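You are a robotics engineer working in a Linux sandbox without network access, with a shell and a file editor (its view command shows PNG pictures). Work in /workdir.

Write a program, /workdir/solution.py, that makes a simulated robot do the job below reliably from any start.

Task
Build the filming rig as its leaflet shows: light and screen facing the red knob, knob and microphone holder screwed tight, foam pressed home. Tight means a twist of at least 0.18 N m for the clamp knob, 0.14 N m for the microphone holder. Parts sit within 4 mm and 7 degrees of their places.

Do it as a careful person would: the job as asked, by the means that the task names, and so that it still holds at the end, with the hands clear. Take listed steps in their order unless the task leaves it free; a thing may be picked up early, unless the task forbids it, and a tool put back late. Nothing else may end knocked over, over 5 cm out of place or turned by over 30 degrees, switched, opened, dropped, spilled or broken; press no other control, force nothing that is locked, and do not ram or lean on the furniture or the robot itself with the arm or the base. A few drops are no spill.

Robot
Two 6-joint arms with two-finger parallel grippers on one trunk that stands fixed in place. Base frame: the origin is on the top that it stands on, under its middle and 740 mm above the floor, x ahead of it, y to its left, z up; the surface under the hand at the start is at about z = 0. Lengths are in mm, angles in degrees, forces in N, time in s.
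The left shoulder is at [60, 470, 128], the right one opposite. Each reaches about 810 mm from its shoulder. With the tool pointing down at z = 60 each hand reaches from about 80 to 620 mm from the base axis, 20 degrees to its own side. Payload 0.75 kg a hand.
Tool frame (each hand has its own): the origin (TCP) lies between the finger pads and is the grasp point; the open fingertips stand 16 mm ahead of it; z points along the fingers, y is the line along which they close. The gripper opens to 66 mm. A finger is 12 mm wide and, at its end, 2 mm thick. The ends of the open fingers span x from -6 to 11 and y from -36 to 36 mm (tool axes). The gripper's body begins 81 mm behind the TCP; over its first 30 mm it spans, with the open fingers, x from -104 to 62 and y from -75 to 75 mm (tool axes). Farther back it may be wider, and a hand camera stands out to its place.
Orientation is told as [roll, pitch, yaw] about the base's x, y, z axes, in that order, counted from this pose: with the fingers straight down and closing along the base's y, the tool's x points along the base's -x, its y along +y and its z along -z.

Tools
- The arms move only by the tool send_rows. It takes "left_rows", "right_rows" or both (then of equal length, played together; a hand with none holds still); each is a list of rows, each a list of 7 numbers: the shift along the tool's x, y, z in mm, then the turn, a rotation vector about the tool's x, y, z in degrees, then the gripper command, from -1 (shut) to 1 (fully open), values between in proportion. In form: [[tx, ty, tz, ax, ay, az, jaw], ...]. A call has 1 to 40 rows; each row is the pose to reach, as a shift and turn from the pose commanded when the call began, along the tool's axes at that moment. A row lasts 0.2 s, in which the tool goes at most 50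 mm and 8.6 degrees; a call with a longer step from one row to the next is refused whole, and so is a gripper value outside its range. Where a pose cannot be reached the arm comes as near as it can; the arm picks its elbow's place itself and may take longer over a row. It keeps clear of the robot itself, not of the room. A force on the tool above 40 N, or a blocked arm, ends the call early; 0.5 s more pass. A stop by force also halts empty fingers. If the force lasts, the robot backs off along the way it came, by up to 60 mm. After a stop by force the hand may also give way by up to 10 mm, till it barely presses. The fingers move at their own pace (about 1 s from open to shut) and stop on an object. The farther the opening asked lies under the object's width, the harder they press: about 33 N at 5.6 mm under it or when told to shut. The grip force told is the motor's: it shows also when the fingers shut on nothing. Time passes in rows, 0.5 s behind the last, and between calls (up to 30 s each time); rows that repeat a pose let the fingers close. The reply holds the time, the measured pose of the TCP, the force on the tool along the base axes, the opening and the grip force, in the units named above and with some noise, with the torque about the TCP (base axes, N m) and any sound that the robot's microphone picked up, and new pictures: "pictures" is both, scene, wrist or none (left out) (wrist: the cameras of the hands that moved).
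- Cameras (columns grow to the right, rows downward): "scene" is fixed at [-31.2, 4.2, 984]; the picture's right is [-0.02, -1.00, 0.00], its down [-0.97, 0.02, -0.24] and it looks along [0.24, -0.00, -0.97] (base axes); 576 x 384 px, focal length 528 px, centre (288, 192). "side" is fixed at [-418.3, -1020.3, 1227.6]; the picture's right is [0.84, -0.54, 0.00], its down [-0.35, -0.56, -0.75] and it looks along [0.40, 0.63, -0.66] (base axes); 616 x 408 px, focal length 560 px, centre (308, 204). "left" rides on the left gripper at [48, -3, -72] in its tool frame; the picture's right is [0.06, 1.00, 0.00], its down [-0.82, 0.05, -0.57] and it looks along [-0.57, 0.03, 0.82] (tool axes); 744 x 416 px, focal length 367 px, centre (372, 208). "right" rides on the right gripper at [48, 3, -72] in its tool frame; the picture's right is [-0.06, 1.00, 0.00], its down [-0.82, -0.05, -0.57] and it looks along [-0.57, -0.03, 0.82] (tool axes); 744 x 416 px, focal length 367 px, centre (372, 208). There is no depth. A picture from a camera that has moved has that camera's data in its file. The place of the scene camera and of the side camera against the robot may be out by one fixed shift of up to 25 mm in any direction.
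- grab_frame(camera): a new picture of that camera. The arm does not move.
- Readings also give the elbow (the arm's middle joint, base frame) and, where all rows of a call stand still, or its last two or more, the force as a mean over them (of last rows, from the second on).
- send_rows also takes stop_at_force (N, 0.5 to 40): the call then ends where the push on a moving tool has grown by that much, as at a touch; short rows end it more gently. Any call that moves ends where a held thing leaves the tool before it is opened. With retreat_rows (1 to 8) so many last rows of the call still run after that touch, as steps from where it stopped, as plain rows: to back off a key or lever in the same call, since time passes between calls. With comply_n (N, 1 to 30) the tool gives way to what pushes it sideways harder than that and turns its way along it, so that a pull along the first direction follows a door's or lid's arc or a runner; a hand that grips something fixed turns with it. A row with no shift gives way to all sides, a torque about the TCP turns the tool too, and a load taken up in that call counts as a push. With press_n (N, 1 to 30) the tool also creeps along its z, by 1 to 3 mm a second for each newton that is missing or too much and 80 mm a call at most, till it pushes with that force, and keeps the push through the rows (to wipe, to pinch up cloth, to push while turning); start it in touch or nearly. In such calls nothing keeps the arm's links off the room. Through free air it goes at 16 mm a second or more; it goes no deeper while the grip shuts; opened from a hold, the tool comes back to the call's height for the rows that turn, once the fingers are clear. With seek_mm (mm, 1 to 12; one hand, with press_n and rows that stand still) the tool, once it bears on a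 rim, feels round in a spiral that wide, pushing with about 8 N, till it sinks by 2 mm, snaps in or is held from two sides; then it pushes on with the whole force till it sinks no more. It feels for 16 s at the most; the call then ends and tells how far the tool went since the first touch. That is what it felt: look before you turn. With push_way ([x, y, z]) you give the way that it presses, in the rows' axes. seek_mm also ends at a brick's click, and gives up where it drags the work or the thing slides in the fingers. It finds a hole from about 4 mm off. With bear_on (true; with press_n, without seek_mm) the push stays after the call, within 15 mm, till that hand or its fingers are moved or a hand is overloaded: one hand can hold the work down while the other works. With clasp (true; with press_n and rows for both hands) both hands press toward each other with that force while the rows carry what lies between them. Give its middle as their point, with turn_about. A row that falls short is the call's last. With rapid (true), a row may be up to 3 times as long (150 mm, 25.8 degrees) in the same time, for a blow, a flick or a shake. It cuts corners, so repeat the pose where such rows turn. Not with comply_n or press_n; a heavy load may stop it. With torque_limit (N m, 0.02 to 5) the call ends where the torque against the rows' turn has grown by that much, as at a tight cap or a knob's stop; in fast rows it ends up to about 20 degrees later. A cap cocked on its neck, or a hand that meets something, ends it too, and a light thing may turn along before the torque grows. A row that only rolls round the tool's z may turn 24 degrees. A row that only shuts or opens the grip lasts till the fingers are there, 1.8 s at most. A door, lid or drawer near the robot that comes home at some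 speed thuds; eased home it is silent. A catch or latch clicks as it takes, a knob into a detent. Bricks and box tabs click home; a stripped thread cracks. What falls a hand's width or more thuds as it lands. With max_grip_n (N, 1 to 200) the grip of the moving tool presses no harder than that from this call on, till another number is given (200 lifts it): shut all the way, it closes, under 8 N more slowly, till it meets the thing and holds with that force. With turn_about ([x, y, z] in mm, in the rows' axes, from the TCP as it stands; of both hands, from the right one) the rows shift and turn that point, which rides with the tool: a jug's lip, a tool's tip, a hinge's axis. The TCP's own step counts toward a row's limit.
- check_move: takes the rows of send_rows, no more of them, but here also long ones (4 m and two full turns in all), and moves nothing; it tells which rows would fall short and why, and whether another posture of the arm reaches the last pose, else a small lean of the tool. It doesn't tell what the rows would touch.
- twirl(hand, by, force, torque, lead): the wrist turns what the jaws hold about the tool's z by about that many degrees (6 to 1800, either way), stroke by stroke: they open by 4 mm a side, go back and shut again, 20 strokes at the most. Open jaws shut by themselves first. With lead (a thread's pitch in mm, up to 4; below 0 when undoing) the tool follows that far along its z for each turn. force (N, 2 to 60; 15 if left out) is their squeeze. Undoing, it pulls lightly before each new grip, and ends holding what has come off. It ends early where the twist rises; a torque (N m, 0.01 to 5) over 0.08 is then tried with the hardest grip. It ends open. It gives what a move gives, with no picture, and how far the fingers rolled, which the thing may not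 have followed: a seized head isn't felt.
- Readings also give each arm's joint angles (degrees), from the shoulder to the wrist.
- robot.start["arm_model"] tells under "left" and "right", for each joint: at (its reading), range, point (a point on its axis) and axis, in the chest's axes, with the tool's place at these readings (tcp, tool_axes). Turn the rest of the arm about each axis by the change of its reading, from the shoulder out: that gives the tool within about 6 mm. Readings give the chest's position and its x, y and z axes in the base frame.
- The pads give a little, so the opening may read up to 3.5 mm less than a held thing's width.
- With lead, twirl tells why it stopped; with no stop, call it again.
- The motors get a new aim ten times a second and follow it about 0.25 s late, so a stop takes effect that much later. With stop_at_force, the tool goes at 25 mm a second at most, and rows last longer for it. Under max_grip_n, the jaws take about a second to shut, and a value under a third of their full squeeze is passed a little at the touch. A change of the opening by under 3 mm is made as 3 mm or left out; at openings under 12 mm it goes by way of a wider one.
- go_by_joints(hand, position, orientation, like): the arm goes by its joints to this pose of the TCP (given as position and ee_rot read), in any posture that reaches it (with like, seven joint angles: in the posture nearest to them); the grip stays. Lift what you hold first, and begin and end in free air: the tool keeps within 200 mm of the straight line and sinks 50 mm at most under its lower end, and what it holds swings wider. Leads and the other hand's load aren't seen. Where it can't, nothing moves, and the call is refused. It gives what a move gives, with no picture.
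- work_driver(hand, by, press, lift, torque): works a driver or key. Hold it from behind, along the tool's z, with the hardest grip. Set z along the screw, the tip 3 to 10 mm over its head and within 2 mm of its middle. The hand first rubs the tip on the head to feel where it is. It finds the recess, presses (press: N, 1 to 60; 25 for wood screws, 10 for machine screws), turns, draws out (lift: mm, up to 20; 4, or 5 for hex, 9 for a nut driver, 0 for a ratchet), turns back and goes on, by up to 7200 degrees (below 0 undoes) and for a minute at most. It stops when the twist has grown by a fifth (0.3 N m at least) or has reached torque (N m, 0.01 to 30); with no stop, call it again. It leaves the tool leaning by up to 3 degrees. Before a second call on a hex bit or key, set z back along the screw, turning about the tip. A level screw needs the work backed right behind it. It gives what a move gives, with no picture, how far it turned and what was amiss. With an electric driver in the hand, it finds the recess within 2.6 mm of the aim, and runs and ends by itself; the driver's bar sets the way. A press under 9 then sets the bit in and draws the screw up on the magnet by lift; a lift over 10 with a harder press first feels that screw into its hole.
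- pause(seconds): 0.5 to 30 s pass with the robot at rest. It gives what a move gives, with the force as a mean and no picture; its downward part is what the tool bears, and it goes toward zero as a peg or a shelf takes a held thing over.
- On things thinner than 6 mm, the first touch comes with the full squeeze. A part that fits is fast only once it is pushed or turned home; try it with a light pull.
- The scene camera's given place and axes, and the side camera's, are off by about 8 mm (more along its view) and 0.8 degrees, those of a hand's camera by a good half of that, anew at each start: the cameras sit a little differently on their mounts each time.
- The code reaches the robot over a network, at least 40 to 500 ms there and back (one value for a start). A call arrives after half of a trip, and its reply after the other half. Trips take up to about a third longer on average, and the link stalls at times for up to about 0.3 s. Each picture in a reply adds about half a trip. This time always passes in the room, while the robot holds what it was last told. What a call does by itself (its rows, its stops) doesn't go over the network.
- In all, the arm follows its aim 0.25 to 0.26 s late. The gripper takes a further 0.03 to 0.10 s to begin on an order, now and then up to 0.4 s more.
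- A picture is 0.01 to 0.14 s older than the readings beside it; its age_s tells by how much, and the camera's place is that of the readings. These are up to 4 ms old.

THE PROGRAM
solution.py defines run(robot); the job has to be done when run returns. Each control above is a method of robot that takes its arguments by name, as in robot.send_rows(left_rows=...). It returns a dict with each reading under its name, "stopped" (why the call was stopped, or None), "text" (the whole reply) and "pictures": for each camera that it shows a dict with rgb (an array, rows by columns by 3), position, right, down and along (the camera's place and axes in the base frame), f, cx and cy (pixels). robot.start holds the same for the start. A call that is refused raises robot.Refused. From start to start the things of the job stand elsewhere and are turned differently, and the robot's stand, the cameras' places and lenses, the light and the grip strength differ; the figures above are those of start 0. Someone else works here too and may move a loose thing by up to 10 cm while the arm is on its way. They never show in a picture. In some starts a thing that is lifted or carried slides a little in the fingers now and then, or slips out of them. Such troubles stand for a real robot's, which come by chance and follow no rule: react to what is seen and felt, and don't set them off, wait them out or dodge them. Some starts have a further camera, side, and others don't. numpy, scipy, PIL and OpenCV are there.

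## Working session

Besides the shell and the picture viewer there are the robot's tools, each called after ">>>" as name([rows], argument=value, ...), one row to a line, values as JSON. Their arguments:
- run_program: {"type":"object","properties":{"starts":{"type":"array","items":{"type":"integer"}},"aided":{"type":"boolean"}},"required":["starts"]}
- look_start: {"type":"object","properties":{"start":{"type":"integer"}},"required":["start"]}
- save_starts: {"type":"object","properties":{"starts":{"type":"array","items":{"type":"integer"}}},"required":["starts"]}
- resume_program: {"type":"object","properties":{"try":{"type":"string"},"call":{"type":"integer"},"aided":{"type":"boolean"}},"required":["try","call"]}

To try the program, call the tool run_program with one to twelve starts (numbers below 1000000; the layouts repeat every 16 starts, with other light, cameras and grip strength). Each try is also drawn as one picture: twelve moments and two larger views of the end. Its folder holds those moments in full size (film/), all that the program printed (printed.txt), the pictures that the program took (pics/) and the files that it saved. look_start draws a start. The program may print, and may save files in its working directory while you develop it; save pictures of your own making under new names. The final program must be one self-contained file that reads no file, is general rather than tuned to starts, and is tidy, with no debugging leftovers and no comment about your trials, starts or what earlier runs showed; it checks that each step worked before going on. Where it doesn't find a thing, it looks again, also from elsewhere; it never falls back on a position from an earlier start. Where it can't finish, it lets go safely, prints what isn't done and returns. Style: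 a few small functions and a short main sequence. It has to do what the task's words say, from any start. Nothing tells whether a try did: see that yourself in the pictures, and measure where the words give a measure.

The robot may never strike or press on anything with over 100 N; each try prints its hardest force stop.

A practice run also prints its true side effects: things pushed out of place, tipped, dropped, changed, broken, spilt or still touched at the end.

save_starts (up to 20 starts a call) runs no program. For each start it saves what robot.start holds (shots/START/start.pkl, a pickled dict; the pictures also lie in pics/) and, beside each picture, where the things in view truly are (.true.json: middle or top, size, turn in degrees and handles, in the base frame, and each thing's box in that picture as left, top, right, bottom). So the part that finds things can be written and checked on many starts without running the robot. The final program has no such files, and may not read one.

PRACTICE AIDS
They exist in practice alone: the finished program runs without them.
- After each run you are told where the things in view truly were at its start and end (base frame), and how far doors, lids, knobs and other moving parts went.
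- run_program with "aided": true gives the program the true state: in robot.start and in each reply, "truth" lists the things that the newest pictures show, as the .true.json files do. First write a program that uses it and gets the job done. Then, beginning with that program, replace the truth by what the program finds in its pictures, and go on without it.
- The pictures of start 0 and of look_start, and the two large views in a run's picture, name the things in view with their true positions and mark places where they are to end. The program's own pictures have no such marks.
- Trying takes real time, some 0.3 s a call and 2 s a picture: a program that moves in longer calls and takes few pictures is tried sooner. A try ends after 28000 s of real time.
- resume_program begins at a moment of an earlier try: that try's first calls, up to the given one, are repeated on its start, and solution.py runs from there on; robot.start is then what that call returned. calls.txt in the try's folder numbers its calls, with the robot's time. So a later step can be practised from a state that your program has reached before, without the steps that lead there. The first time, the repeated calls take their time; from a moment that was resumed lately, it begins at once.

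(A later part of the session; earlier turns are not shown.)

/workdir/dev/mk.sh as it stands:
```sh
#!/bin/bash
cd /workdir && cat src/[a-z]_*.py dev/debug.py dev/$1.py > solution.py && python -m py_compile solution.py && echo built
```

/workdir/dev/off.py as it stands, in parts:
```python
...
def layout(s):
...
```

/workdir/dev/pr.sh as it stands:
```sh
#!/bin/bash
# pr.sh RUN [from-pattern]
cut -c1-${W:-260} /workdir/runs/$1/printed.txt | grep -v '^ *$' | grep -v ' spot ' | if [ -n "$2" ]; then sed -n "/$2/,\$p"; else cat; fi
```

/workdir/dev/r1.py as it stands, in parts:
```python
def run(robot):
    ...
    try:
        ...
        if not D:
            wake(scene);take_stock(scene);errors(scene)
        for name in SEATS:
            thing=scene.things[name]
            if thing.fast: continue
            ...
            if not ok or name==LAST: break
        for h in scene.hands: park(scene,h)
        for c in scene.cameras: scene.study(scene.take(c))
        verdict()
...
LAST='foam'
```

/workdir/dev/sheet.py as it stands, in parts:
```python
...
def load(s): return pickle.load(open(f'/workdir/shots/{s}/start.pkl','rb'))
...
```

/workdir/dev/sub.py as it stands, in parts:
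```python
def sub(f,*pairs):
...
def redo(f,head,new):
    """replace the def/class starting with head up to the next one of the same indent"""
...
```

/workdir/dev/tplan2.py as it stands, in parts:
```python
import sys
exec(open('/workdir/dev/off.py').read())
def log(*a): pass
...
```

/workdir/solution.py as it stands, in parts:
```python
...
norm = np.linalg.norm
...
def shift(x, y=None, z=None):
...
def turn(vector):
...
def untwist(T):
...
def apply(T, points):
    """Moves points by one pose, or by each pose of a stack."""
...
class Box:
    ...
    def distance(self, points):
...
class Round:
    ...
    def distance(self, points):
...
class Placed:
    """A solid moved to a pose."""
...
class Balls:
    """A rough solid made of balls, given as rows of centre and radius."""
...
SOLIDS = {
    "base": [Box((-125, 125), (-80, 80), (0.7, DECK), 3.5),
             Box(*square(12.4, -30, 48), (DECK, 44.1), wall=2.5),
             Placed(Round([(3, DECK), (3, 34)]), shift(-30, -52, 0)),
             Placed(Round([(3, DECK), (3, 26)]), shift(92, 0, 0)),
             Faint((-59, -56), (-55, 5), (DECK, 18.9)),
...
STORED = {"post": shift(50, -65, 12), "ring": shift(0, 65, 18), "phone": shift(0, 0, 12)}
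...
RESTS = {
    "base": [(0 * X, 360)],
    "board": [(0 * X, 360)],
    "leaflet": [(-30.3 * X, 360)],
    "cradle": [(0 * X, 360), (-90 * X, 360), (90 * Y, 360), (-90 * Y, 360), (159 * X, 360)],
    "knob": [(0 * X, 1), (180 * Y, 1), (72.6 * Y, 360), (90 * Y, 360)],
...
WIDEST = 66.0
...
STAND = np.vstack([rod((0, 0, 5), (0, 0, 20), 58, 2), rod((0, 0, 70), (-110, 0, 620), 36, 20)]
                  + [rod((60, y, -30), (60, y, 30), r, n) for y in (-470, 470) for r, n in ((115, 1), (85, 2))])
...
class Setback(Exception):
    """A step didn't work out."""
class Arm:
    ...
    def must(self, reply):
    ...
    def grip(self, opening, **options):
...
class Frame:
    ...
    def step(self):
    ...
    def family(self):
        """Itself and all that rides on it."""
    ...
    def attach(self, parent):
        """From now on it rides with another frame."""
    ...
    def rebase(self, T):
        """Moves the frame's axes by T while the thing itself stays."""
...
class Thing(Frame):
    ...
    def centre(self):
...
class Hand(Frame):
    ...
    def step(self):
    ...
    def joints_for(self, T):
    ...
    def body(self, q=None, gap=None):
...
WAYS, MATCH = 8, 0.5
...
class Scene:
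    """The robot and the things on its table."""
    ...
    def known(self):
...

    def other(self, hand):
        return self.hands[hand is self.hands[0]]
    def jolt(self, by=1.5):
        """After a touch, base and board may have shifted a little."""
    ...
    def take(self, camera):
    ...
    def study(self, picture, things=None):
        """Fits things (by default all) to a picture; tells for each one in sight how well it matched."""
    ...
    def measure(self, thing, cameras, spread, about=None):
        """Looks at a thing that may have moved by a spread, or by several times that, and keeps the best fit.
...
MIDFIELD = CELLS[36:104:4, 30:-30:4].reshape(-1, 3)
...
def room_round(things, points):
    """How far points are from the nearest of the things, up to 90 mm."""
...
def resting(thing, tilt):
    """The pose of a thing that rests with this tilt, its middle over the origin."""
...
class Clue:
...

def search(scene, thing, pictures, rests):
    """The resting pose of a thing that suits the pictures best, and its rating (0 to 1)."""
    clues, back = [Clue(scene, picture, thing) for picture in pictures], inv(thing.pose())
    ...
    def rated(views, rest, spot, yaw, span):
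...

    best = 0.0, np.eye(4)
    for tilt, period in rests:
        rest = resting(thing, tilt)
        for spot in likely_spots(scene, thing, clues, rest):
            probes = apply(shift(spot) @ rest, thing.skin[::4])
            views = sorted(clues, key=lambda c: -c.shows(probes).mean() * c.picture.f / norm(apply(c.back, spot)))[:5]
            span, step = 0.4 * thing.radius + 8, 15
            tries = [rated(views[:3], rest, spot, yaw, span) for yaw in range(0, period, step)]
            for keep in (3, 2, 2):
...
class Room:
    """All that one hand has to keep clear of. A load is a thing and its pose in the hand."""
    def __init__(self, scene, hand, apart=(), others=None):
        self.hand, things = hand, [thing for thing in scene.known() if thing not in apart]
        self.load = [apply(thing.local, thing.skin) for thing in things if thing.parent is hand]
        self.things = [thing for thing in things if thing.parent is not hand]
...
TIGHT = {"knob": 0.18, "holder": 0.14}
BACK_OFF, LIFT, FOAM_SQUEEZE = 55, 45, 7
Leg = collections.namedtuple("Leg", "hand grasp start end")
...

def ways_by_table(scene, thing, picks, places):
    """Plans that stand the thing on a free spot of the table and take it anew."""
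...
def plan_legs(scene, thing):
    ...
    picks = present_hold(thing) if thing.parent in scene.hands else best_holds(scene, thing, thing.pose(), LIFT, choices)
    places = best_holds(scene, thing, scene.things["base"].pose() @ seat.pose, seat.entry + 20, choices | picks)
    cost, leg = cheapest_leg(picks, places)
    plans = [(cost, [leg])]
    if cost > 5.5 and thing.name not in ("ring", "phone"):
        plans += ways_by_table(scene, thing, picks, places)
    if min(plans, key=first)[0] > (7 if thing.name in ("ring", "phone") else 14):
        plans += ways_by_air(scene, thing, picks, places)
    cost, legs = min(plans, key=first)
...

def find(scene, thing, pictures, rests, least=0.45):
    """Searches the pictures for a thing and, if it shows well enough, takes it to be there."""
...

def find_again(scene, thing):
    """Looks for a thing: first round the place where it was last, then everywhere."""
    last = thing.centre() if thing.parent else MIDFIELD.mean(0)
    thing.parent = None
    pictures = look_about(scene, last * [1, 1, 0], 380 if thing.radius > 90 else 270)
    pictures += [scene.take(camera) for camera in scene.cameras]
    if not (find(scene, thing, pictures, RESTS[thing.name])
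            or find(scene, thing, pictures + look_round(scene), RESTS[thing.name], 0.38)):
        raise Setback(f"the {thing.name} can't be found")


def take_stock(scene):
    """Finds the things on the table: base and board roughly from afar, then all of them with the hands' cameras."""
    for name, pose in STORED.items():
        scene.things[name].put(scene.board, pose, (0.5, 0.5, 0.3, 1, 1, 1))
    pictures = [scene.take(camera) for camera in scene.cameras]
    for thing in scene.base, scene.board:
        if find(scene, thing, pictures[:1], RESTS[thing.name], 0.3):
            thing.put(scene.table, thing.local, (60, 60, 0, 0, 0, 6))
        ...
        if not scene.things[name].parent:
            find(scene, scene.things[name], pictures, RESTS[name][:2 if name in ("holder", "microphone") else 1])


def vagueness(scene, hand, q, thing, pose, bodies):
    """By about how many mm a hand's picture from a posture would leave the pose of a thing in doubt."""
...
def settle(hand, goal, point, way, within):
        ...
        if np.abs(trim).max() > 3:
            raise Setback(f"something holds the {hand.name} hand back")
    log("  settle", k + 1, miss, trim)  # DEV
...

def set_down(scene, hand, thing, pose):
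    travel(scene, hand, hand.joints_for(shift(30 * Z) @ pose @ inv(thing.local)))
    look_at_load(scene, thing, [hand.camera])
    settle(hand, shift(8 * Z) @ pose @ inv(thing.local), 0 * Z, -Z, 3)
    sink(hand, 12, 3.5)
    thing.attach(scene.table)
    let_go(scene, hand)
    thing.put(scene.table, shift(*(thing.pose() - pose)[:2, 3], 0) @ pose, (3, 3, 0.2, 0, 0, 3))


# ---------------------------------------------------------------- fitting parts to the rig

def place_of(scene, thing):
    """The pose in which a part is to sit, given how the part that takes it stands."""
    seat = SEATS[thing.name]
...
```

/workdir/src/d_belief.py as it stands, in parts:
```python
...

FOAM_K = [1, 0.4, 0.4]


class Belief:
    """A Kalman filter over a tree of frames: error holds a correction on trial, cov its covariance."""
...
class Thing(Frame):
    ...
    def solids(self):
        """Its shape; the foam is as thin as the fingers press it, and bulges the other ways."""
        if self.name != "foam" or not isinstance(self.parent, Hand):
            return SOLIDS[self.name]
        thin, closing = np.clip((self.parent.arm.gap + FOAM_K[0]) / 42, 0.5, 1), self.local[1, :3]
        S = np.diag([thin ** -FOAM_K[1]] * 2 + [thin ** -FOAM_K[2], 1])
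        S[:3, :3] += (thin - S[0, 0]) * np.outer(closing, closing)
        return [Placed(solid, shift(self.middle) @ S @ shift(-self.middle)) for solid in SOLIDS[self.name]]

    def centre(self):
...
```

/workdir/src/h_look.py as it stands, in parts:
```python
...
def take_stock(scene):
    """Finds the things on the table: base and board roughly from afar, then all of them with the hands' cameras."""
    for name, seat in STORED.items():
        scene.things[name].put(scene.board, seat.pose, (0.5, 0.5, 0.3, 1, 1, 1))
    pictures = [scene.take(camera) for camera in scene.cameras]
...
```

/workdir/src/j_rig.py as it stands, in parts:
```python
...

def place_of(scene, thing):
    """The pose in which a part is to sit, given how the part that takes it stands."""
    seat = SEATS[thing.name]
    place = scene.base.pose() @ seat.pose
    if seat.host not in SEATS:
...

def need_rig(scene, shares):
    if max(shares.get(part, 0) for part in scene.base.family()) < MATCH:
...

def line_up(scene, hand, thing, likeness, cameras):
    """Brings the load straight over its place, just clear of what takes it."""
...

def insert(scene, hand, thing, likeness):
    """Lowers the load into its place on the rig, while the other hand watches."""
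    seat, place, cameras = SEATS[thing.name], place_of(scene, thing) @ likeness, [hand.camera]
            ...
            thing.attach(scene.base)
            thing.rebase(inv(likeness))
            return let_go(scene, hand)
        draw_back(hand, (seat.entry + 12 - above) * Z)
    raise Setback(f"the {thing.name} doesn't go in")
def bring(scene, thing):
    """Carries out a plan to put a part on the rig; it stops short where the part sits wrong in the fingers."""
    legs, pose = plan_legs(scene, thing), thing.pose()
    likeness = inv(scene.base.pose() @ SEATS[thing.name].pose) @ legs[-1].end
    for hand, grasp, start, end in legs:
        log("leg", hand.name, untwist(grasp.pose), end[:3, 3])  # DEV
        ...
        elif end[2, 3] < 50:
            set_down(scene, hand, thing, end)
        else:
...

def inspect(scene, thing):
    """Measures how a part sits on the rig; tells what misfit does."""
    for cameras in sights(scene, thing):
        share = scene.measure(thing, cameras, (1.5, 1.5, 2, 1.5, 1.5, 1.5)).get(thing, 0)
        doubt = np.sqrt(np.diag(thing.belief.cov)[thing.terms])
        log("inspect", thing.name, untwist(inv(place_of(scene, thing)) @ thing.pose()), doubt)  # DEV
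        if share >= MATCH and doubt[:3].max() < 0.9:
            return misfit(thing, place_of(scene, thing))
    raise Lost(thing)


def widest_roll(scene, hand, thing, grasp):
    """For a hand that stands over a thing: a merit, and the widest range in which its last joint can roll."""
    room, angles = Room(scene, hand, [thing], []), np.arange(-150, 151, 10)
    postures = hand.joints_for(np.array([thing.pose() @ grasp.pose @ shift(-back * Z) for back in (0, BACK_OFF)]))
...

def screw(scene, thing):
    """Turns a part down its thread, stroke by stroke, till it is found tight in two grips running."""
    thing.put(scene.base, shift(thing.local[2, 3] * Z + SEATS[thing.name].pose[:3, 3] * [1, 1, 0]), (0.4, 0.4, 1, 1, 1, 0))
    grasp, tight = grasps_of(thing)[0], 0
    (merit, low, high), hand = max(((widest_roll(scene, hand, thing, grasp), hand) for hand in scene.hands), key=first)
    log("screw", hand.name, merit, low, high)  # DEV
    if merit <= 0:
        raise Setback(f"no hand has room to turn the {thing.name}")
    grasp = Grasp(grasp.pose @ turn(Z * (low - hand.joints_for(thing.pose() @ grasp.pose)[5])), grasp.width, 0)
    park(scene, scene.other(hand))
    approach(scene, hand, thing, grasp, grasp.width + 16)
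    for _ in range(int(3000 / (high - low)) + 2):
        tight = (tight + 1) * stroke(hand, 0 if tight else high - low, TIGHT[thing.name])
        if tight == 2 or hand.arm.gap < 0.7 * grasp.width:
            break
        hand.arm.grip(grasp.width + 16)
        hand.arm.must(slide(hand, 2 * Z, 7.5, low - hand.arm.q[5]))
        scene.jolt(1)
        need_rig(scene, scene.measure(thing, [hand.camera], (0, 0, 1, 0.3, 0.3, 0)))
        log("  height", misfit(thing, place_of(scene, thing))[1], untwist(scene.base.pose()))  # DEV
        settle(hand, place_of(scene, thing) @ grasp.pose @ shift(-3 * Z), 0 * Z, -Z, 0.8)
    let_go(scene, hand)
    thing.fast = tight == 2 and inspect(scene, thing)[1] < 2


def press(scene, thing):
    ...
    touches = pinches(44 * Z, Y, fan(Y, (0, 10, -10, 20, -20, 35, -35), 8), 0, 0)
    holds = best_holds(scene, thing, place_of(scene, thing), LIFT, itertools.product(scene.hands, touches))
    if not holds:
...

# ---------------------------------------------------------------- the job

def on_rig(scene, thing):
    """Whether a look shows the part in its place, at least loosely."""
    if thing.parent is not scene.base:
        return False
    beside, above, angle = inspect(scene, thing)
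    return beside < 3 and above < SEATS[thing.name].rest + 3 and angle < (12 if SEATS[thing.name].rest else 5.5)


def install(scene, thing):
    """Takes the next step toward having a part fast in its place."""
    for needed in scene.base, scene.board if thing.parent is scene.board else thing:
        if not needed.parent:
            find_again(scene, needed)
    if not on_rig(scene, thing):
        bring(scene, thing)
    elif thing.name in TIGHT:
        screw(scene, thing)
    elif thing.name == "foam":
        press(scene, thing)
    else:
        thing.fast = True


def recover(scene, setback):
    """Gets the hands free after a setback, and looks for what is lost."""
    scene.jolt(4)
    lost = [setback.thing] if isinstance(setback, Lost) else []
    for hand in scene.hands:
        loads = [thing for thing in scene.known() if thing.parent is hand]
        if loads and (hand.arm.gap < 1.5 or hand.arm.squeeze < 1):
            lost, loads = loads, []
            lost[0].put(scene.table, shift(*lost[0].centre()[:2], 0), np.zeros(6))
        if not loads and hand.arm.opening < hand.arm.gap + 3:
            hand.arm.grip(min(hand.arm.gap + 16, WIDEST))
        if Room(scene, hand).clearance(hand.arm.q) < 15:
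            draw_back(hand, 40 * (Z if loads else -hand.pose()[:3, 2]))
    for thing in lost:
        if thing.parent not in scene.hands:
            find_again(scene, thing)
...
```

```bash
cd /workdir && cat > /tmp/t.py <<'EOF'
exec(open('/workdir/dev/off.py').read())
from PIL import Image
def fits(run):
    out={}
    with open(run+'/fits.pkl','rb') as f:
        while 1:
            try: r=pickle.load(f)
            except EOFError: break
            out.setdefault(r[0],[r[1],r[2],r[3],{}])[3].update(r[4])
    return out
def pic(run,rec):
    for f in sorted(glob.glob(run+'/pics/*_%s.png'%rec[0]))[::-1]:
        im=np.array(Image.open(f).convert('RGB'))
        if abs(im.sum(dtype=float)-rec[1])<50: return im
cases=[]
for s,n,m,gap in((1,145,150,34.2),(1,148,150,34.2),(2,131,136,34.7),(2,134,136,34.7),(4,164,169,33.6),(4,167,169,33.6)):
    run='/workdir/runs/025_start%d'%s;F=fits(run);cases.append((pic(run,F[n]),F[n][2],F[m][3]['foam'][4],gap))
sc=layout(1);h=sc.hands[1];th=sc.things['foam'];B=th.belief;B.cov[:]=0
for K in itertools.product((0,1,2),(0.25,0.4,0.55),(0,0.25,0.5)):
    FOAM_K[:]=K;out=[]
    for im,f,T,gap in cases:
        h.arm.gap=gap;p=Picture(dict(rgb=im,f=f,cx=372,cy=208),h.camera,h.arm.q)
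        L=h.camera.local@T;th.put(h,L,np.zeros(6));th.loosen((1.7,.3,1.7,.4,4,.4),h.pose())
        sh=fit(p,th,[(finger_solids(gap),inv(h.camera.local),1.0,110)]);out.append((sh,*(th.local-L)[:3,3]))
    print(K,np.array(out)[:,0],np.mean(out,0))
EOF
python /tmp/t.py
```

```text
(0, 0.25, 0) [1.   1.   1.   0.99 0.95 0.88] [ 0.97 -0.81  0.06  0.  ]
(0, 0.25, 0.25) [0.97 1.   0.99 0.97 0.92 0.88] [ 0.95 -1.06  0.07  0.46]
(0, 0.25, 0.5) [0.94 0.98 0.88 0.9  0.82 0.82] [ 0.89 -1.35  0.1   0.91]
(0, 0.4, 0) [0.9  0.86 0.9  0.91 0.85 0.79] [ 0.87 -1.38  0.07  0.48]
(0, 0.4, 0.25) [0.9  0.91 0.86 0.86 0.81 0.84] [ 0.86 -1.5   0.04  0.99]
(0, 0.4, 0.5) [0.89 0.88 0.83 0.8  0.77 0.82] [ 0.83 -1.56  0.05  1.3 ]
(0, 0.55, 0) [0.74 0.87 0.73 0.84 0.73 0.83] [ 0.79 -1.71  0.09  1.11]
(0, 0.55, 0.25) [0.77 0.85 0.75 0.79 0.72 0.8 ] [ 0.78 -1.99  0.08  1.39]
(0, 0.55, 0.5) [0.75 0.84 0.71 0.8  0.72 0.78] [ 0.77 -2.13  0.06  1.96]
(1, 0.25, 0) [1.   1.   1.   0.99 1.   0.99] [ 0.99 -1.21 -0.04  1.32]
(1, 0.25, 0.25) [1.   1.   1.   0.99 1.   0.99] [ 0.99 -1.49 -0.04  1.85]
(1, 0.25, 0.5) [1.   1.   1.   0.99 0.96 0.98] [ 0.99 -1.78 -0.01  2.34]
(1, 0.4, 0) [1.   1.   1.   0.99 1.   0.99] [ 0.99 -1.84 -0.01  1.87]
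(1, 0.4, 0.25) [0.99 1.   1.   0.99 0.98 0.93] [ 0.98 -2.07 -0.    2.32]
(1, 0.4, 0.5) [1.   0.99 0.98 0.99 0.91 0.93] [ 0.96 -2.2   0.02  2.78]
(1, 0.55, 0) [1.   0.98 0.95 0.96 0.87 0.85] [ 0.93 -2.27  0.01  2.48]
(1, 0.55, 0.25) [0.97 0.91 0.93 0.92 0.83 0.85] [ 0.9  -2.47  0.02  2.7 ]
(1, 0.55, 0.5) [0.95 0.89 0.91 0.88 0.85 0.83] [ 0.89 -2.62  0.03  3.28]
(2, 0.25, 0) [0.98 0.97 0.98 0.99 0.99 0.99] [ 0.98 -1.33 -0.11  2.24]
(2, 0.25, 0.25) [1.   1.   1.   0.99 0.99 0.99] [ 0.99 -1.61 -0.12  2.77]
(2, 0.25, 0.5) [1.   1.   1.   0.99 1.   0.99] [ 1.   -1.88 -0.14  3.28]
(2, 0.4, 0) [1.   1.   1.   0.99 0.99 0.99] [ 0.99 -1.9  -0.11  2.8 ]
(2, 0.4, 0.25) [1.   1.   1.   0.99 1.   0.98] [ 0.99 -2.17 -0.11  3.27]
(2, 0.4, 0.5) [1.   1.   1.   0.99 1.   0.99] [ 1.   -2.42 -0.12  3.72]
(2, 0.55, 0) [1.   1.   1.   0.99 1.   0.99] [ 1.   -2.48 -0.1   3.38]
(2, 0.55, 0.25) [1.   1.   1.   0.99 0.97 0.99] [ 0.99 -2.73 -0.09  3.76]
(2, 0.55, 0.5) [1.   1.   1.   0.99 0.95 0.94] [ 0.98 -2.94 -0.09  4.14]
```

```bash
cd /workdir && sed -i 's/itertools.product((0,1,2),(0.25,0.4,0.55),(0,0.25,0.5))/itertools.product((0,.5,1),(0,0.12),(0,))/' /tmp/t.py && python /tmp/t.py; sed -n '/^def fits/,/return im/p' /tmp/t.py | sed '1i from PIL import Image' >> dev/off.py
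```

```text
(0, 0, 0) [1.   0.99 1.   0.99 1.   0.98] [ 0.99  0.18  0.03 -0.81]
(0, 0.12, 0) [1.   1.   1.   0.99 0.98 0.98] [ 0.99 -0.41  0.06 -0.38]
(0.5, 0, 0) [1.   1.   1.   0.99 0.99 0.99] [ 0.99  0.04 -0.01 -0.22]
(0.5, 0.12, 0) [1.   1.   1.   0.99 1.   0.98] [ 0.99 -0.53 -0.    0.25]
(1, 0, 0) [0.98 0.97 0.99 0.98 0.99 0.99] [ 0.98 -0.11 -0.04  0.33]
(1, 0.12, 0) [1.   1.   1.   0.99 0.99 0.98] [ 0.99 -0.63 -0.05  0.81]
```

```bash
cd /workdir && cat > /tmp/ed.py <<'EOF'
import sys; sys.path.insert(0,'/workdir/dev')
from sub import *
sub('d','''FOAM_K = [1, 0.4, 0.4]


''','','''the foam is as thin as the fingers press it, and bulges the other ways.''','the foam is as thin as the fingers press it.',
'''        thin, closing = np.clip((self.parent.arm.gap + FOAM_K[0]) / 42, 0.5, 1), self.local[1, :3]
        S = np.diag([thin ** -FOAM_K[1]] * 2 + [thin ** -FOAM_K[2], 1])
        S[:3, :3] += (thin - S[0, 0]) * np.outer(closing, closing)
        return [Placed(solid, shift(self.middle) @ S @ shift(-self.middle)) for solid in SOLIDS[self.name]]
''','''        squash, closing = np.clip((41.4 - self.parent.arm.gap) / 42, 0, 0.5), self.local[1] * [1, 1, 0, 0]
        return [Placed(solid, np.eye(4) - squash * np.outer(closing, closing)) for solid in SOLIDS[self.name]]
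''')
sub('g','BACK_OFF, LIFT, FOAM_SQUEEZE = 55, 45, 7','BACK_OFF, LIFT, FOAM_SQUEEZE = 55, 45, 10')
redo('g','def ways_by_table(','''
def stopovers(scene, thing, rests):
    """Poses in which a part can be left for a while: in its place on the board, or on free spots of the table."""
    if thing.name in STORED and scene.board.parent:
        yield from (scene.board.pose() @ STORED[thing.name].pose @ turn(Z * yaw) for yaw in (0, 180))
        return
    spots, room = MIDFIELD, Room(scene, scene.hands[0], [thing])
    free = np.minimum(room_round(room.things, spots + 10 * Z), Balls(STAND).distance(spots))
    merit = np.minimum(free, 75) - 0.06 * norm(spots - [290, 0.3 * thing.centre()[1], 0], axis=1)
    for _ in range(3):
        spot = spots[np.where(free > thing.radius, merit, -np.inf).argmax()]
        merit[norm(spots - spot, axis=1) < 110] -= 1000
        for tilt, period in rests:
            yield from (shift(spot) @ turn(Z * yaw) @ resting(thing, tilt) for yaw in range(0, period, 45))


def ways_by_stopover(scene, thing, picks, places):
    """Plans that put the thing down and take it anew."""
    for pose in stopovers(scene, thing, [rest for rest in RESTS[thing.name] if not rest[0].any()]):
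        stops = best_holds(scene, thing, pose, LIFT, picks | places)
        (a, out), (b, on) = cheapest_leg(picks, stops), cheapest_leg(stops, places)
        yield a + b + 1, [out, on]
''')
sub('g','''    if cost > 5.5 and thing.name not in ("ring", "phone"):
        plans += ways_by_table(scene, thing, picks, places)
    if min(plans, key=first)[0] > (7 if thing.name in ("ring", "phone") else 14):
''','''    if cost > 5.5:
        plans += ways_by_stopover(scene, thing, picks, places)
    if min(plans, key=first)[0] > 12:
''','scene.things["base"].pose()','scene.base.pose()')

# finding seated parts
sub('e','''def search(scene, thing, pictures, rests):
    """The resting pose of a thing that suits the pictures best, and its rating (0 to 1)."""''','''def search(scene, thing, pictures, rests, seats):
    """The pose of a thing, lying free or near one of some seats, that suits the pictures best, and its rating."""''',
'''    best = 0.0, np.eye(4)
    for tilt''','''    best = 0.0, np.eye(4)
    for seat in seats:
        at = 0 * X
        for span in 0.4 * thing.radius, 0.13 * thing.radius, 3:
            rating, at, _ = rated(clues, seat, at, 0, span)
        log("    seat", thing.name, seat[:3, 3], at, rating)  # DEV
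        best = max(best, (rating * (abs(at @ seat[:3, 1]) < 5), shift(at) @ seat), key=first)
    for tilt''')
sub('h','def find(scene, thing, pictures, rests, least=0.45):','def find(scene, thing, pictures, rests, least=0.45, seats=()):','search(scene, thing, pictures, rests)','search(scene, thing, pictures, rests, seats)')
redo('h','def find_again(','''
def find_again(scene, thing):
    """Looks for a thing: first round the place where it was last, then everywhere."""
    last = thing.centre() if thing.parent else MIDFIELD.mean(0)
    seats = [root.pose() @ seats[thing.name].pose @ shift(0.5 * seats[thing.name].rest * Z)
             for root, seats in ((scene.base, SEATS), (scene.board, STORED)) if thing.name in seats and root.parent]
    thing.parent = None
    pictures = look_about(scene, last * [1, 1, 0], 380 if thing.radius > 90 else 270)
    pictures += [scene.take(camera) for camera in scene.cameras]
    if not find(scene, thing, pictures, RESTS[thing.name], 0.45, seats):
        pictures += look_round(scene)
        if not find(scene, thing, pictures, RESTS[thing.name], 0.38, seats):
            raise Setback(f"the {thing.name} can't be found")
    if thing.name in SEATS:
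        thing.loosen((0, 0, 1.5, 3, 3, 0), shift(thing.centre()))
    for picture in pictures:
        scene.study(picture, [thing])
''')
redo('i','def set_down(','''
def set_down(scene, hand, thing, pose):
    """Lowers the load onto the table, by feel."""
    travel(scene, hand, hand.joints_for(shift(LIFT * Z) @ pose @ inv(thing.local)))
    height = LIFT
    with contextlib.suppress(Lost):
        look_at_load(scene, thing, [hand.camera])
        height = 8
    settle(hand, shift(height * Z) @ pose @ inv(thing.local), 0 * Z, -Z, 3)
    sink(hand, height + 4, 3.5)
    thing.attach(scene.table)
    let_go(scene, hand)
    thing.put(scene.table, shift(*(thing.pose() - pose)[:2, 3], 0) @ pose, (3, 3, 0.2, 0, 0, 3))
''')
redo('j','def place_of(','''
def root_of(scene, seat):
    return scene.board if seat.host == "board" else scene.base


def place_of(scene, seat):
    """The pose in which a part is to sit, given how the part that takes it stands."""
    place = root_of(scene, seat).pose() @ seat.pose
    if seat.host not in SEATS:
        return place
    leaning = scene.things[seat.host].pose() @ inv(SEATS[seat.host].pose) @ seat.pose
    return shift(*apply(leaning - place, seat.entry * Z)[:2], 0) @ place
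''')
redo('j','def need_rig(','''
def need(root, shares):
    """Makes sure that base or board, or something on it, was just seen."""
    if max(shares.get(part, 0) for part in root.family()) < MATCH:
        raise Lost(root)
''')
redo('j','def line_up(','''
def line_up(scene, hand, thing, seat, cameras):
    """Brings the load straight over its seat, just clear of what takes it."""
    for k in range(6):
        need(root_of(scene, seat), look_at_load(scene, thing, cameras))
        place = place_of(scene, seat)
        beside, _, angle = misfit(thing, place)
        log("hover", untwist(inv(place) @ thing.pose()), "in hand", untwist(thing.local))  # DEV
        if k and beside < 0.6 + 0.15 * k and angle < 1.5:
            return
        settle(hand, shift((seat.entry + 6) * Z) @ place @ inv(thing.local), thing.local[:3, 3], -Z, 0.5)
''')
redo('j','def insert(','''
def insert(scene, hand, thing, seat):
    """Lowers the load into a seat, while the other hand watches."""
    place, cameras = place_of(scene, seat), [hand.camera]
    travel(scene, hand, hand.joints_for(shift((seat.entry + 20) * Z) @ place @ inv(thing.local)))
    stages = [(pose, hand.body(hand.joints_for(pose @ inv(thing.local) @ shift(-back * Z))))
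              for pose, back in ((thing.pose(), 0), (place, 0), (place, BACK_OFF))]
    for camera in vantages(scene, scene.other(hand), thing, stages):
        cameras = [camera, hand.camera]
        with contextlib.suppress(Lost):
            look_at_load(scene, thing, [camera])
            break
    for lag in 4.5, 6, 8, 8:
        if misfit(thing, place)[1] > seat.entry:
            line_up(scene, hand, thing, seat, cameras)
        sink(hand, misfit(thing, place)[1] - seat.rest - 1.2, lag)
        scene.jolt()
        look_at_load(scene, thing, cameras)
        above = misfit(thing, place)[1]
        log("lowered", untwist(inv(place_of(scene, seat)) @ thing.pose()), "in hand", untwist(thing.local))  # DEV
        if above < 0.7 * seat.rest + 0.3 * seat.entry + 0.7:
            thing.attach(root_of(scene, seat))
            return let_go(scene, hand)
        draw_back(hand, (seat.entry + 12 - above) * Z)
    raise Setback(f"the {thing.name} doesn't go in")


def leave(scene, hand, thing, pose):
    """Puts the load down on the board or the table."""
    if thing.name in STORED and scene.board.parent:
        insert(scene, hand, thing, STORED[thing.name]._replace(pose=inv(scene.board.pose()) @ pose))
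    else:
        set_down(scene, hand, thing, pose)


def put_aside(scene, thing):
    """Frees the hand that holds a part."""
    park(scene, scene.other(thing.parent))
    stops = [stop for pose in stopovers(scene, thing, RESTS[thing.name])
             for stop in best_holds(scene, thing, pose, LIFT, present_hold(thing)).values()]
    if not stops:
        raise Setback(f"there is no safe place to put the {thing.name} down")
    leave(scene, thing.parent, thing, min(stops, key=first)[1])
''')
sub('j','''    legs, pose = plan_legs(scene, thing), thing.pose()
    likeness = inv(scene.base.pose() @ SEATS[thing.name].pose) @ legs[-1].end
''','''    legs, pose, seat = plan_legs(scene, thing), thing.pose(), SEATS[thing.name]
    likeness = inv(scene.base.pose() @ seat.pose) @ legs[-1].end
''','''            insert(scene, hand, thing, likeness)
''','''            thing.rebase(inv(likeness))
            insert(scene, hand, thing, seat)
''','            set_down(scene, hand, thing, end)','            leave(scene, hand, thing, end)')
redo('j','def inspect(','''
def inspect(scene, thing):
    """Measures how a part sits on the rig; tells what misfit does."""
    seen = False
    for cameras in sights(scene, thing):
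        seen |= scene.measure(thing, cameras, (1.5, 1.5, 2, 1.5, 1.5, 1.5)).get(thing, 0) >= MATCH
        doubt = np.sqrt(np.diag(thing.belief.cov)[thing.terms])
        log("inspect", thing.name, untwist(inv(place_of(scene, SEATS[thing.name])) @ thing.pose()), doubt)  # DEV
        if seen and doubt[:3].max() < 0.9:
            break
    if not seen:
        raise Lost(thing)
    return misfit(thing, place_of(scene, SEATS[thing.name]))
''')
redo('j','def screw(','''
def screw(scene, thing):
    """Turns a part down its thread, stroke by stroke, till it is found tight in two grips running."""
    seat, grasp, tight = SEATS[thing.name], grasps_of(thing)[0], 0
    thing.put(scene.base, shift(*seat.pose[:2, 3], thing.local[2, 3]), (0.4, 0.4, 1, 1, 1, 0))
    (merit, low, high), hand = max(((widest_roll(scene, hand, thing, grasp), hand) for hand in scene.hands), key=first)
    log("screw", hand.name, merit, low, high)  # DEV
    if merit <= 0:
        raise Setback(f"no hand has room to turn the {thing.name}")
    grasp = Grasp(grasp.pose @ turn(Z * (low - hand.joints_for(thing.pose() @ grasp.pose)[5])), grasp.width, 0)
    park(scene, scene.other(hand))
    approach(scene, hand, thing, grasp, grasp.width + 16)
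    for _ in range(int(3000 / (high - low)) + 2):
        tight = (tight + 1) * stroke(hand, 0 if tight else high - low, TIGHT[thing.name])
        if tight == 2 or hand.arm.gap < 0.7 * grasp.width:
            break
        hand.arm.grip(grasp.width + 16)
        hand.arm.must(slide(hand, 2 * Z, 7.5, low - hand.arm.q[5]))
        scene.jolt(1)
        need(scene.base, scene.measure(thing, [hand.camera], (0, 0, 1, 0.3, 0.3, 0)))
        log("  height", misfit(thing, place_of(scene, seat))[1], untwist(scene.base.pose()))  # DEV
        settle(hand, place_of(scene, seat) @ grasp.pose @ shift(-3 * Z), 0 * Z, -Z, 0.8)
    let_go(scene, hand)
    thing.fast = tight == 2 and inspect(scene, thing)[1] < 2
''')
sub('j','best_holds(scene, thing, place_of(scene, thing), LIFT, itertools.product(scene.hands, touches))','best_holds(scene, thing, place_of(scene, SEATS[thing.name]), LIFT, itertools.product(scene.hands, touches))')
s=open('/workdir/src/j_rig.py').read()
open('/workdir/src/j_rig.py','w').write(s[:s.index('# ---------------------------------------------------------------- the job')])
open('/workdir/src/k_job.py','w').write('''# ---------------------------------------------------------------- the job

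def on_rig(scene, thing):
    """Whether a look shows the part in its place, at least loosely."""
    seat = SEATS[thing.name]
    if thing.parent in scene.hands or misfit(thing, place_of(scene, seat))[0] > 12:
        return False
    thing.attach(scene.base)
    beside, above, angle = inspect(scene, thing)
    return beside < 3 and above < seat.rest + 3 and angle < (12 if seat.rest else 5.5)


def install(scene, thing):
    """Takes the next step toward having a part fast in its place; tells whether it is fast now."""
    for needed in scene.base, scene.board if thing.parent is scene.board else thing:
        if not needed.parent:
            find_again(scene, needed)
    if not on_rig(scene, thing):
        bring(scene, thing)
    elif thing.name in TIGHT:
        screw(scene, thing)
    elif thing.name == "foam":
        press(scene, thing)
    else:
        thing.fast = True
    return thing.fast


def recover(scene, setback, start_over):
    """Gets the hands free after a setback and looks for what is lost; to start over, it also puts their load down."""
    scene.jolt(4)
    lost = [setback.thing] if isinstance(setback, Lost) else []
    for hand in scene.hands:
        for thing in scene.loads(hand) if hand.arm.gap < 1.5 or hand.arm.squeeze < 1 else ():
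            thing.put(scene.table, shift(*thing.centre()[:2], 0), np.zeros(6))
            lost = [thing]
        if not scene.loads(hand) and hand.arm.opening < hand.arm.gap + 3:
            hand.arm.grip(min(hand.arm.gap + 16, WIDEST))
        if Room(scene, hand).clearance(hand.arm.q) < 15:
            draw_back(hand, 40 * (Z if scene.loads(hand) else -hand.pose()[:3, 2]))
    for thing in lost:
        if thing.parent not in scene.hands:
            find_again(scene, thing)
    for thing in scene.loads(*scene.hands) if start_over else ():
        put_aside(scene, thing)


def persist(scene, step, tries):
    """Takes a step again and again, through setbacks, till it tells of success or the tries are used up."""
    setbacks, failed = [], False
    for _ in range(tries):
        try:
            if failed:
                recover(scene, setbacks[-1], len(setbacks) % 3 == 0)
            failed = False
            if step():
                return True
        except Setback as setback:
            print(f"Setback: {setback}.")
            log("SETBACK", setback)  # DEV
            setbacks, failed = setbacks + [setback], True
    return False


def build(scene, thing):
    return thing.fast or persist(scene, lambda: install(scene, thing), 16)


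def still_fast(scene, thing):
    """Looks whether the later work has left a part in its place."""
    with contextlib.suppress(Setback):
        thing.fast = on_rig(scene, thing)
    return thing.fast


def stand_clear(scene):
    """Puts down what the hands still hold and takes them out of the way."""
    for thing in scene.loads(*scene.hands):
        put_aside(scene, thing)
    for hand in scene.hands:
        park(scene, hand)
    return True


def run(robot):
    scene = Scene(robot)
    parts = [scene.things[name] for name in SEATS]
    persist(scene, lambda: take_stock(scene), 3)
    for _ in range(2):
        if not all(build(scene, part) for part in parts) or all(still_fast(scene, part) for part in parts[::-1]):
            break
    persist(scene, lambda: stand_clear(scene), 3)
    undone = [part.name for part in parts if not part.fast]
    print(f"Not done: {', '.join(undone)}." if undone else "The rig is built.")
''')
sub('d','''    def other(self, hand):''','''    def loads(self, *hands):
        return [thing for thing in self.things.values() if thing.parent in hands]

    def other(self, hand):''')
sub('f','''        self.hand, things = hand, [thing for thing in scene.known() if thing not in apart]
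''','''        self.hand, things = hand, [thing for thing in scene.known() if thing not in apart]
''')
sub('h','''    for name, seat in STORED.items():
''','''    wake(scene)
    for name, seat in STORED.items():
''','''else 1])

''','''else 1])
    return True

''')
sub('i','''            raise Setback(f"something holds''','''            log("held back", q, arm.q, trim, told(arm.reply), arm.force)  # DEV
            raise Setback(f"something holds''')
sub('dev/r1.py','wake(scene);take_stock(scene)','persist(scene,lambda:take_stock(scene),3)','''        for h in scene.hands: park(scene,h)
''','''        checkpoint(scene,'end')
        if ok and LAST=='foam': log('RECHECK',[still_fast(scene,scene.things[n]) for n in list(SEATS)[::-1]])
        persist(scene,lambda:stand_clear(scene),3)
''')
EOF
python /tmp/ed.py && dev/mk.sh r1 && sed -i 's/if min(plans, key=first)\[0\] > 12:/if thing.name=="phone" and plans.__imul__(0)==[]:/' solution.py
```

```text
built
```

>>> resume_program(try="025_start3", call=463, aided=true)

```text
start 3: the program ran to its end; ended at 1508 s after 231 calls; force stops 0; side effects: none; picture: runs/026_start3/film.png
truly, at the start (base frame, mm): filming rig base middle [375.0, -47.0, 22.0], turned 92.0 degrees; square post middle [391.0, 168.0, 60.0], turned -72.0 degrees; ring light middle [499.0, 256.0, 104.0], turned -72.0 degrees; phone cradle middle [299.0, -250.0, 17.0], turned -154.0 degrees; phone middle [437.0, 236.0, 47.0], turned -72.0 degrees; microphone middle [202.0, 245.0, 45.0], turned 104.0 degrees; clamp knob middle [109.0, -232.0, 13.0], turned 163.0 degrees; microphone holder middle [244.0, 61.0, 14.0], turned 54.0 degrees; foam cover middle [391.0, -248.0, 21.0], turned -143.0 degrees; parts board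 middle [437.0, 236.0, 20.0], turned -72.0 degrees; leaflet middle [628.0, -158.0, 133.0], turned -89.0 degrees
truly, at the end (base frame, mm): filming rig base middle [375.0, -47.0, 22.0], turned 92.0 degrees; square post middle [328.0, -79.0, 64.0], turned -178.0 degrees; ring light middle [328.0, -79.0, 175.0], turned 92.0 degrees; phone cradle middle [405.0, -76.0, 33.0], turned 92.0 degrees; phone middle [376.0, -76.0, 57.0], turned 92.0 degrees; microphone middle [372.0, 45.0, 101.0], turned -59.0 degrees; clamp knob middle [429.0, -75.0, 35.0], turned 69.0 degrees; microphone holder middle [372.0, 45.0, 48.0], turned -177.0 degrees; foam cover middle [372.0, 45.0, 139.0], turned 83.0 degrees; label feeder middle [260.0, 808.0, 38.0], turned -90.0 degrees; parts board middle [436.0, 236.0, 20.0], turned -72.0 degrees
```

```bash
cd /workdir; W=420 dev/pr.sh 026_start3 | grep -v "pic \|trials" | head -90
```

```text
[463 1051s] RESTORED /workdir/runs/025_start3/ck_463.pkl phone
[464 1052s] CHECKPOINT phone
[464 1052s] plan phone 138 28 [9.7] 9.66
[464 1052s] leg left [ -1.99   0.    64.16 178.46   0.   -23.49] [299.69 -17.5  330.  ]
[469 1071s]   settle 1 [ 0.02  0.79 -2.89] [-0.04 -0.18 -0.3  -0.1   0.3   0.05]
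[471 1074s] at grasp [-0.33  0.05 -2.33  0.18  0.07 -0.11] [ 1.3 -1.   3.9]
[472 1075s] gripped phone 8.2 9 31.9
[474 1077s] lifted [ 1.57  0.12 -0.17  3.14 -0.5  -0.85] 8.2
[476 1086s] leg right [-50.6   0.   63.8   0.  105.    0. ] [380.49 -80.02  21.3 ]
[481 1099s] held back [ 30.31  43.67  39.96  93.45 102.82   7.66] [ 29.3   43.66  39.5   93.41 103.03   7.91] [ 3.87 -0.16 -0.34  0.46 -0.62  0.27]  [29.  -8.8  1.6]
Setback: something holds the right hand back.
[481 1099s] SETBACK something holds the right hand back
[484 1104s] plan phone 1 28 [10.] 10.01
[484 1104s] leg left [ -3.15   0.12  64.33 175.27  -0.51 -22.85] [299.69 -17.5  330.  ]
[486 1107s] leg right [-62.6   0.   63.8   0.  105.    0. ] [379.41 -80.09  21.3 ]
[489 1111s]   settle 1 [-0.81 -0.03 -0.48] [-0.02  0.06 -0.11  0.09 -0.05 -0.05]
[491 1114s] at grasp [ 0.12 -0.48 -0.24  0.32  0.22  0.24] [18.2 10.3  2.4]
[492 1116s] gripped phone 8.9 9 31.5
[497 1125s] lifted [ 0.78  0.08 -3.5   0.44 -0.37 -0.61] 8.9
[498 1131s] vantage left 33 1.07 [261.02 -60.03 147.43]
[502 1137s] hover [ 1.07  2.67 42.91  0.55  0.8   0.15] in hand [  45.48   -0.51   74.06   -0.   -105.31   -0.47]
[505 1146s]   settle 3 [ 0.23 -0.51  0.91] [ 0.   -0.2   0.01  0.42  0.31  0.14]
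[507 1146s] hover [-0.23 -0.57 35.4  -0.05 -0.19 -0.06] in hand [  45.27   -0.51   74.17   -0.05 -105.3    -0.44]
[521 1163s]   sink 34.2 35.0 34.9 [1. 2. 2. 1. 2. 1. 2. 2. 3. 2. 2. 2. 1. 2. 3.] 
[523 1163s] lowered [ 0.87  0.6   0.49  0.61 -0.1   0.02] in hand [  45.41   -0.27   74.17    0.07 -105.12   -0.17]
[527 1168s] inspect phone [ 1.05  0.69  0.35  0.39 -0.09  0.09] [0.26 0.25 0.23 0.21 0.12 0.13]
[527 1168s] errors base [ 4. -3. -0.] crad [ 4. -3. -1.] knob [ 3. -3. -0.] hold [ 4. -3. -0.] post [ 4. -2. -1.] ring [ 4. -3. -1.] phon [ 3. -3. -0.] boar [ 7. -2.  0.] micr [ 4. -1. -0.] foam [ 2. -3. -0.]
[527 1168s] RESULT phone True
[528 1170s] CHECKPOINT microphone
[528 1170s] plan microphone 28 30 [1.4] 1.42
[528 1170s] leg left [   5.62    0.     79.87   -0.   -165.     -0.  ] [375.8   42.26  55.3 ]
[534 1186s]   settle 2 [-0.11  0.41 -0.5 ] [-0.07  0.11 -0.21  0.08  0.13 -0.11]
[536 1189s] at grasp [-0.21  0.55 -0.37 -0.14  0.04 -0.11] [ 0.7 -0.2  3.9]
[537 1190s] gripped microphone 24.8 26 31.4
[539 1192s] lifted [ 0.83  0.17 -1.35  0.86 -0.88  0.13] 24.8
[540 1202s] vantage right 27 2.26 [265.68  15.57 192.23]
[544 1208s] hover [-0.75  0.81 43.38  0.06  0.53 -0.14] in hand [-15.25  -1.26  77.8   21.43 163.4    4.37]
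[552 1227s]   settle 8 [-0.01  0.72  0.04] [ 0.07 -0.11  0.02 -0.23 -0.03  0.17]
[554 1227s] hover [ 0.66  0.32 29.69  0.06 -0.02 -0.14] in hand [-15.27  -1.17  78.15  21.43 163.48   4.28]
[567 1244s]   sink 28.49 32.5 28.13 [ 4.  4.  3.  1.  3.  4.  4.  3.  3.  3.  4.  3.  7. 13.] 
[570 1245s] lowered [ 0.66 -0.49  1.53 -0.04 -0.54  0.18] in hand [-16.49  -0.96  77.84  21.26 162.46   4.25]
[574 1249s] inspect microphone [ 1.05 -0.45  1.35 -0.69 -1.02  0.16] [0.32 0.49 0.3  0.37 0.24 2.3 ]
[574 1249s] errors base [ 3. -2. -0.] crad [ 4. -3. -1.] knob [ 3. -2. -0.] hold [ 3. -2. -0.] post [ 3. -2. -1.] ring [ 4. -2. -1.] phon [ 3. -3. -0.] micr [ 4. -2. -0.] boar [ 6. -2.  0.] foam [ 2. -3. -0.]
[574 1249s] RESULT microphone True
[575 1252s] CHECKPOINT foam
[575 1252s] plan foam 9 20 [5.2] 5.23
[575 1252s] leg right [  5.     0.    25.35 155.88   0.   -90.  ] [375.6   42.82 117.3 ]
[583 1281s]   settle 4 [-0.76  0.64 -0.1 ] [-0.09 -0.04  0.01  0.38  0.3  -0.08]
[585 1284s] at grasp [ 0.1  -0.43 -0.24  0.06 -0.1  -0.21] [ 3.8 -0.5  3.2]
[586 1286s] STOP send_rows stopped in row 2 (right hand): the held thing left the tool; the commanded pose is now the measured one
[586 1286s] gripped foam 30.4 42 6.1
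[588 1288s] lifted [-0.99  0.13 -1.12  0.78 -0.37  0.12] 30.4
[590 1300s] vantage left 39 2.63 [429.12 104.73 206.41]
[594 1307s] hover [-0.48  0.38 52.77 -0.58 -0.26 -1.55] in hand [  18.15   -0.07   16.37 -102.57  -81.91   58.62]
[596 1313s]   settle 2 [-0.11 -0.35 -1.62] [-0.05  0.06  0.86  0.41 -0.46  0.3 ]
[598 1313s] hover [-0.47  1.13 31.07  1.56 -0.24 -0.26] in hand [  19.05   -0.17   15.1  -101.42  -80.89   59.89]
[601 1321s]   settle 3 [ 0.55 -0.13 -0.61] [-0.04  0.29  0.38  0.51 -0.2  -0.01]
[603 1321s] hover [-0.05 -0.53 32.41 -0.04 -0.35  0.12] in hand [  19.15    0.04   14.91 -101.49  -80.72   60.39]
[614 1335s]   sink 27.21 27.5 27.47 [4. 4. 2. 4. 2. 1. 3. 2. 3. 4. 4. 4.] 
[616 1335s] lowered [-0.32 -0.53  4.82  0.2  -0.38  0.48] in hand [  19.31    0.14   14.91 -101.7   -80.56   60.73]
[620 1340s] inspect foam [ 0.1   0.28  2.18 -0.53  0.18  0.51] [0.24 0.29 0.21 0.41 0.3  2.12]
[620 1340s] press with left [  0.26   0.    59.79   0.   170.     0.  ]
[625 1358s]   settle 1 [0.27 0.99 2.09] [ 0.06  0.18  0.1  -0.37 -0.19  0.15]
[627 1361s] at grasp [-0.02  0.5   0.5  -0.4  -0.03  0.06] [ 0.9 -2.   4.7]
[628 1364s] HEARD heard: snap
[628 1364s] press 10 [-0.4   0.81  3.32 -0.27 -1.14 -0.03] [ 4.9 -6.7 16.7] heard: snap
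[633 1369s] inspect foam [-0.36 -0.15  1.52 -0.54  0.54  0.58] [0.46 0.38 0.76 0.71 0.83 2.59]
[633 1369s] errors base [ 3. -2. -0.] crad [ 3. -3. -1.] knob [ 2. -2. -0.] hold [ 3. -2. -0.] post [ 3. -2. -1.] ring [ 3. -2. -1.] phon [ 3. -3. -0.] micr [ 3. -2.  0.] foam [ 3. -2.  1.] boar [ 5. -1.  0.]
[633 1369s] RESULT foam True
[634 1371s] CHECKPOINT end
[636 1371s] inspect foam [-0.5  -0.15  1.55 -0.56  0.65  0.6 ] [0.45 0.38 0.78 0.77 0.89 3.  ]
[638 1371s] inspect microphone [ 0.6  -0.04  1.46 -0.18 -0.35  0.13] [1.51 1.51 2.   1.51 1.5  2.75]
[638 1371s] vantage left 112 2.09 [301.67  55.25 120.92]
[640 1377s] inspect microphone [-0.69 -1.59  0.61 -0.58  0.32  0.13] [0.43 1.35 0.68 1.43 0.47 3.13]
[640 1377s] vantage left 112 2.1 [348.52 113.14 121.  ]
[642 1382s] inspect microphone [-5.25 -1.05 -1.12  0.99 -0.31  0.13] [1.76 0.67 0.82 0.73 1.89 5.48]
[642 1382s] vantage left 112 3.92 [451.48 136.51 142.22]
[644 1386s] inspect microphone [-1.58  1.73 -0.87 -0.23 -0.54  0.05] [1.13 0.95 0.8  0.98 1.11 5.68]
[646 1392s] vantage right 20 1.61 [298.14  62.54 110.04]
[648 1400s] inspect microphone [ 0.62  1.45 -2.94  3.01 -1.37 -0.14] [0.35 0.75 0.66 0.47 0.32 5.87]
[650 1400s] inspect phone [ 1.66  1.05  0.81  0.32 -0.19  0.28] [0.67 0.79 1.   0.82 0.44 0.66]
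[650 1400s] vantage right 40 0.83 [ 459.99 -115.93  138.6 ]
[653 1412s] inspect phone [1.73 0.35 0.48 0.17 0.08 0.9 ] [0.33 0.41 0.41 0.28 0.23 0.25]
[655 1412s] inspect ring [-0.59 -0.29  1.3  -0.18 -0.07 -0.36] [0.42 0.75 0.29 0.4  0.16 0.31]
[657 1412s] inspect post [ 0.42 -0.   -0.12 -0.04  0.02 -0.89] [0.94 0.93 2.01 0.93 0.9  0.92]
[657 1412s] vantage right 57 5.5 [278.56 -40.82  90.97]
[659 1423s] inspect post [-0.35 -1.14 -0.13  0.44 -0.4  -1.3 ] [0.7  1.1  2.84 1.16 0.74 0.45]
[659 1423s] vantage right 57 6.0 [ 245.72 -120.8   131.77]
[661 1428s] inspect post [ 0.53 -1.27 -0.12  0.43  0.48  0.25] [0.69 1.18 3.47 1.23 0.75 0.75]
[661 1428s] vantage right 57 6.15 [ 300.44 -189.12  109.93]
```

```bash
cd /workdir && cat > dev/snap.py <<'EOF'
def run(robot):
    for c in ('scene','side','left','right'):
        try: cv2.imwrite('s_'+c+'.png',robot.grab_frame(camera=c)['pictures'][c]['rgb'][...,::-1])
        except Exception as e: print(e)
    print(robot.start['text']);print(' '*3000)
EOF
dev/mk.sh snap; sed -n '478,483p' runs/026_start3/calls.txt
```

```text
built
478 1091.7 s grab_frame
479 1094.4 s send_rows
480 1096.6 s send_rows
481 1098.8 s send_rows
482 1100.8 s send_rows
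483 1102.0 s send_rows
```

>>> resume_program(try="026_start3", call=481)

```text
start 3: the program ran to its end; ended at 1099 s after 4 calls; force stops 0; side effects: rig phone is still touched; picture: runs/027_start3/film.png
truly, at the start (base frame, mm): filming rig base middle [375.0, -47.0, 22.0], turned 92.0 degrees; square post middle [391.0, 168.0, 60.0], turned -72.0 degrees; ring light middle [499.0, 256.0, 104.0], turned -72.0 degrees; phone cradle middle [299.0, -250.0, 17.0], turned -154.0 degrees; phone middle [437.0, 236.0, 47.0], turned -72.0 degrees; microphone middle [202.0, 245.0, 45.0], turned 104.0 degrees; clamp knob middle [109.0, -232.0, 13.0], turned 163.0 degrees; microphone holder middle [244.0, 61.0, 14.0], turned 54.0 degrees; foam cover middle [391.0, -248.0, 21.0], turned -143.0 degrees; parts board middle [437.0, 236.0, 20.0], turned -72.0 degrees; leaflet middle [628.0, -158.0, 133.0], turned -89.0 degrees
truly, at the end (base frame, mm): filming rig base middle [375.0, -47.0, 22.0], turned 92.0 degrees; square post middle [328.0, -79.0, 64.0], turned -178.0 degrees; ring light middle [328.0, -79.0, 175.0], turned 92.0 degrees; phone cradle middle [405.0, -76.0, 33.0], turned 92.0 degrees; phone middle [319.0, 7.0, 336.0], turned 118.0 degrees; microphone middle [202.0, 245.0, 45.0], turned 104.0 degrees; clamp knob middle [429.0, -75.0, 35.0], turned 69.0 degrees; microphone holder middle [372.0, 45.0, 48.0], turned -177.0 degrees; foam cover middle [391.0, -248.0, 21.0], turned -143.0 degrees; leaflet middle [628.0, -158.0, 133.0], turned -89.0 degrees; parts board middle [436.0, 236.0, 20.0], turned -72.0 degrees
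```

```bash
cd /workdir; python dev/mont.py a 2 2.2 0 runs/027_start3/s_scene.png@170,0,500,300 runs/027_start3/s_side.png@200,0,530,300
```

```text
(no output)
```

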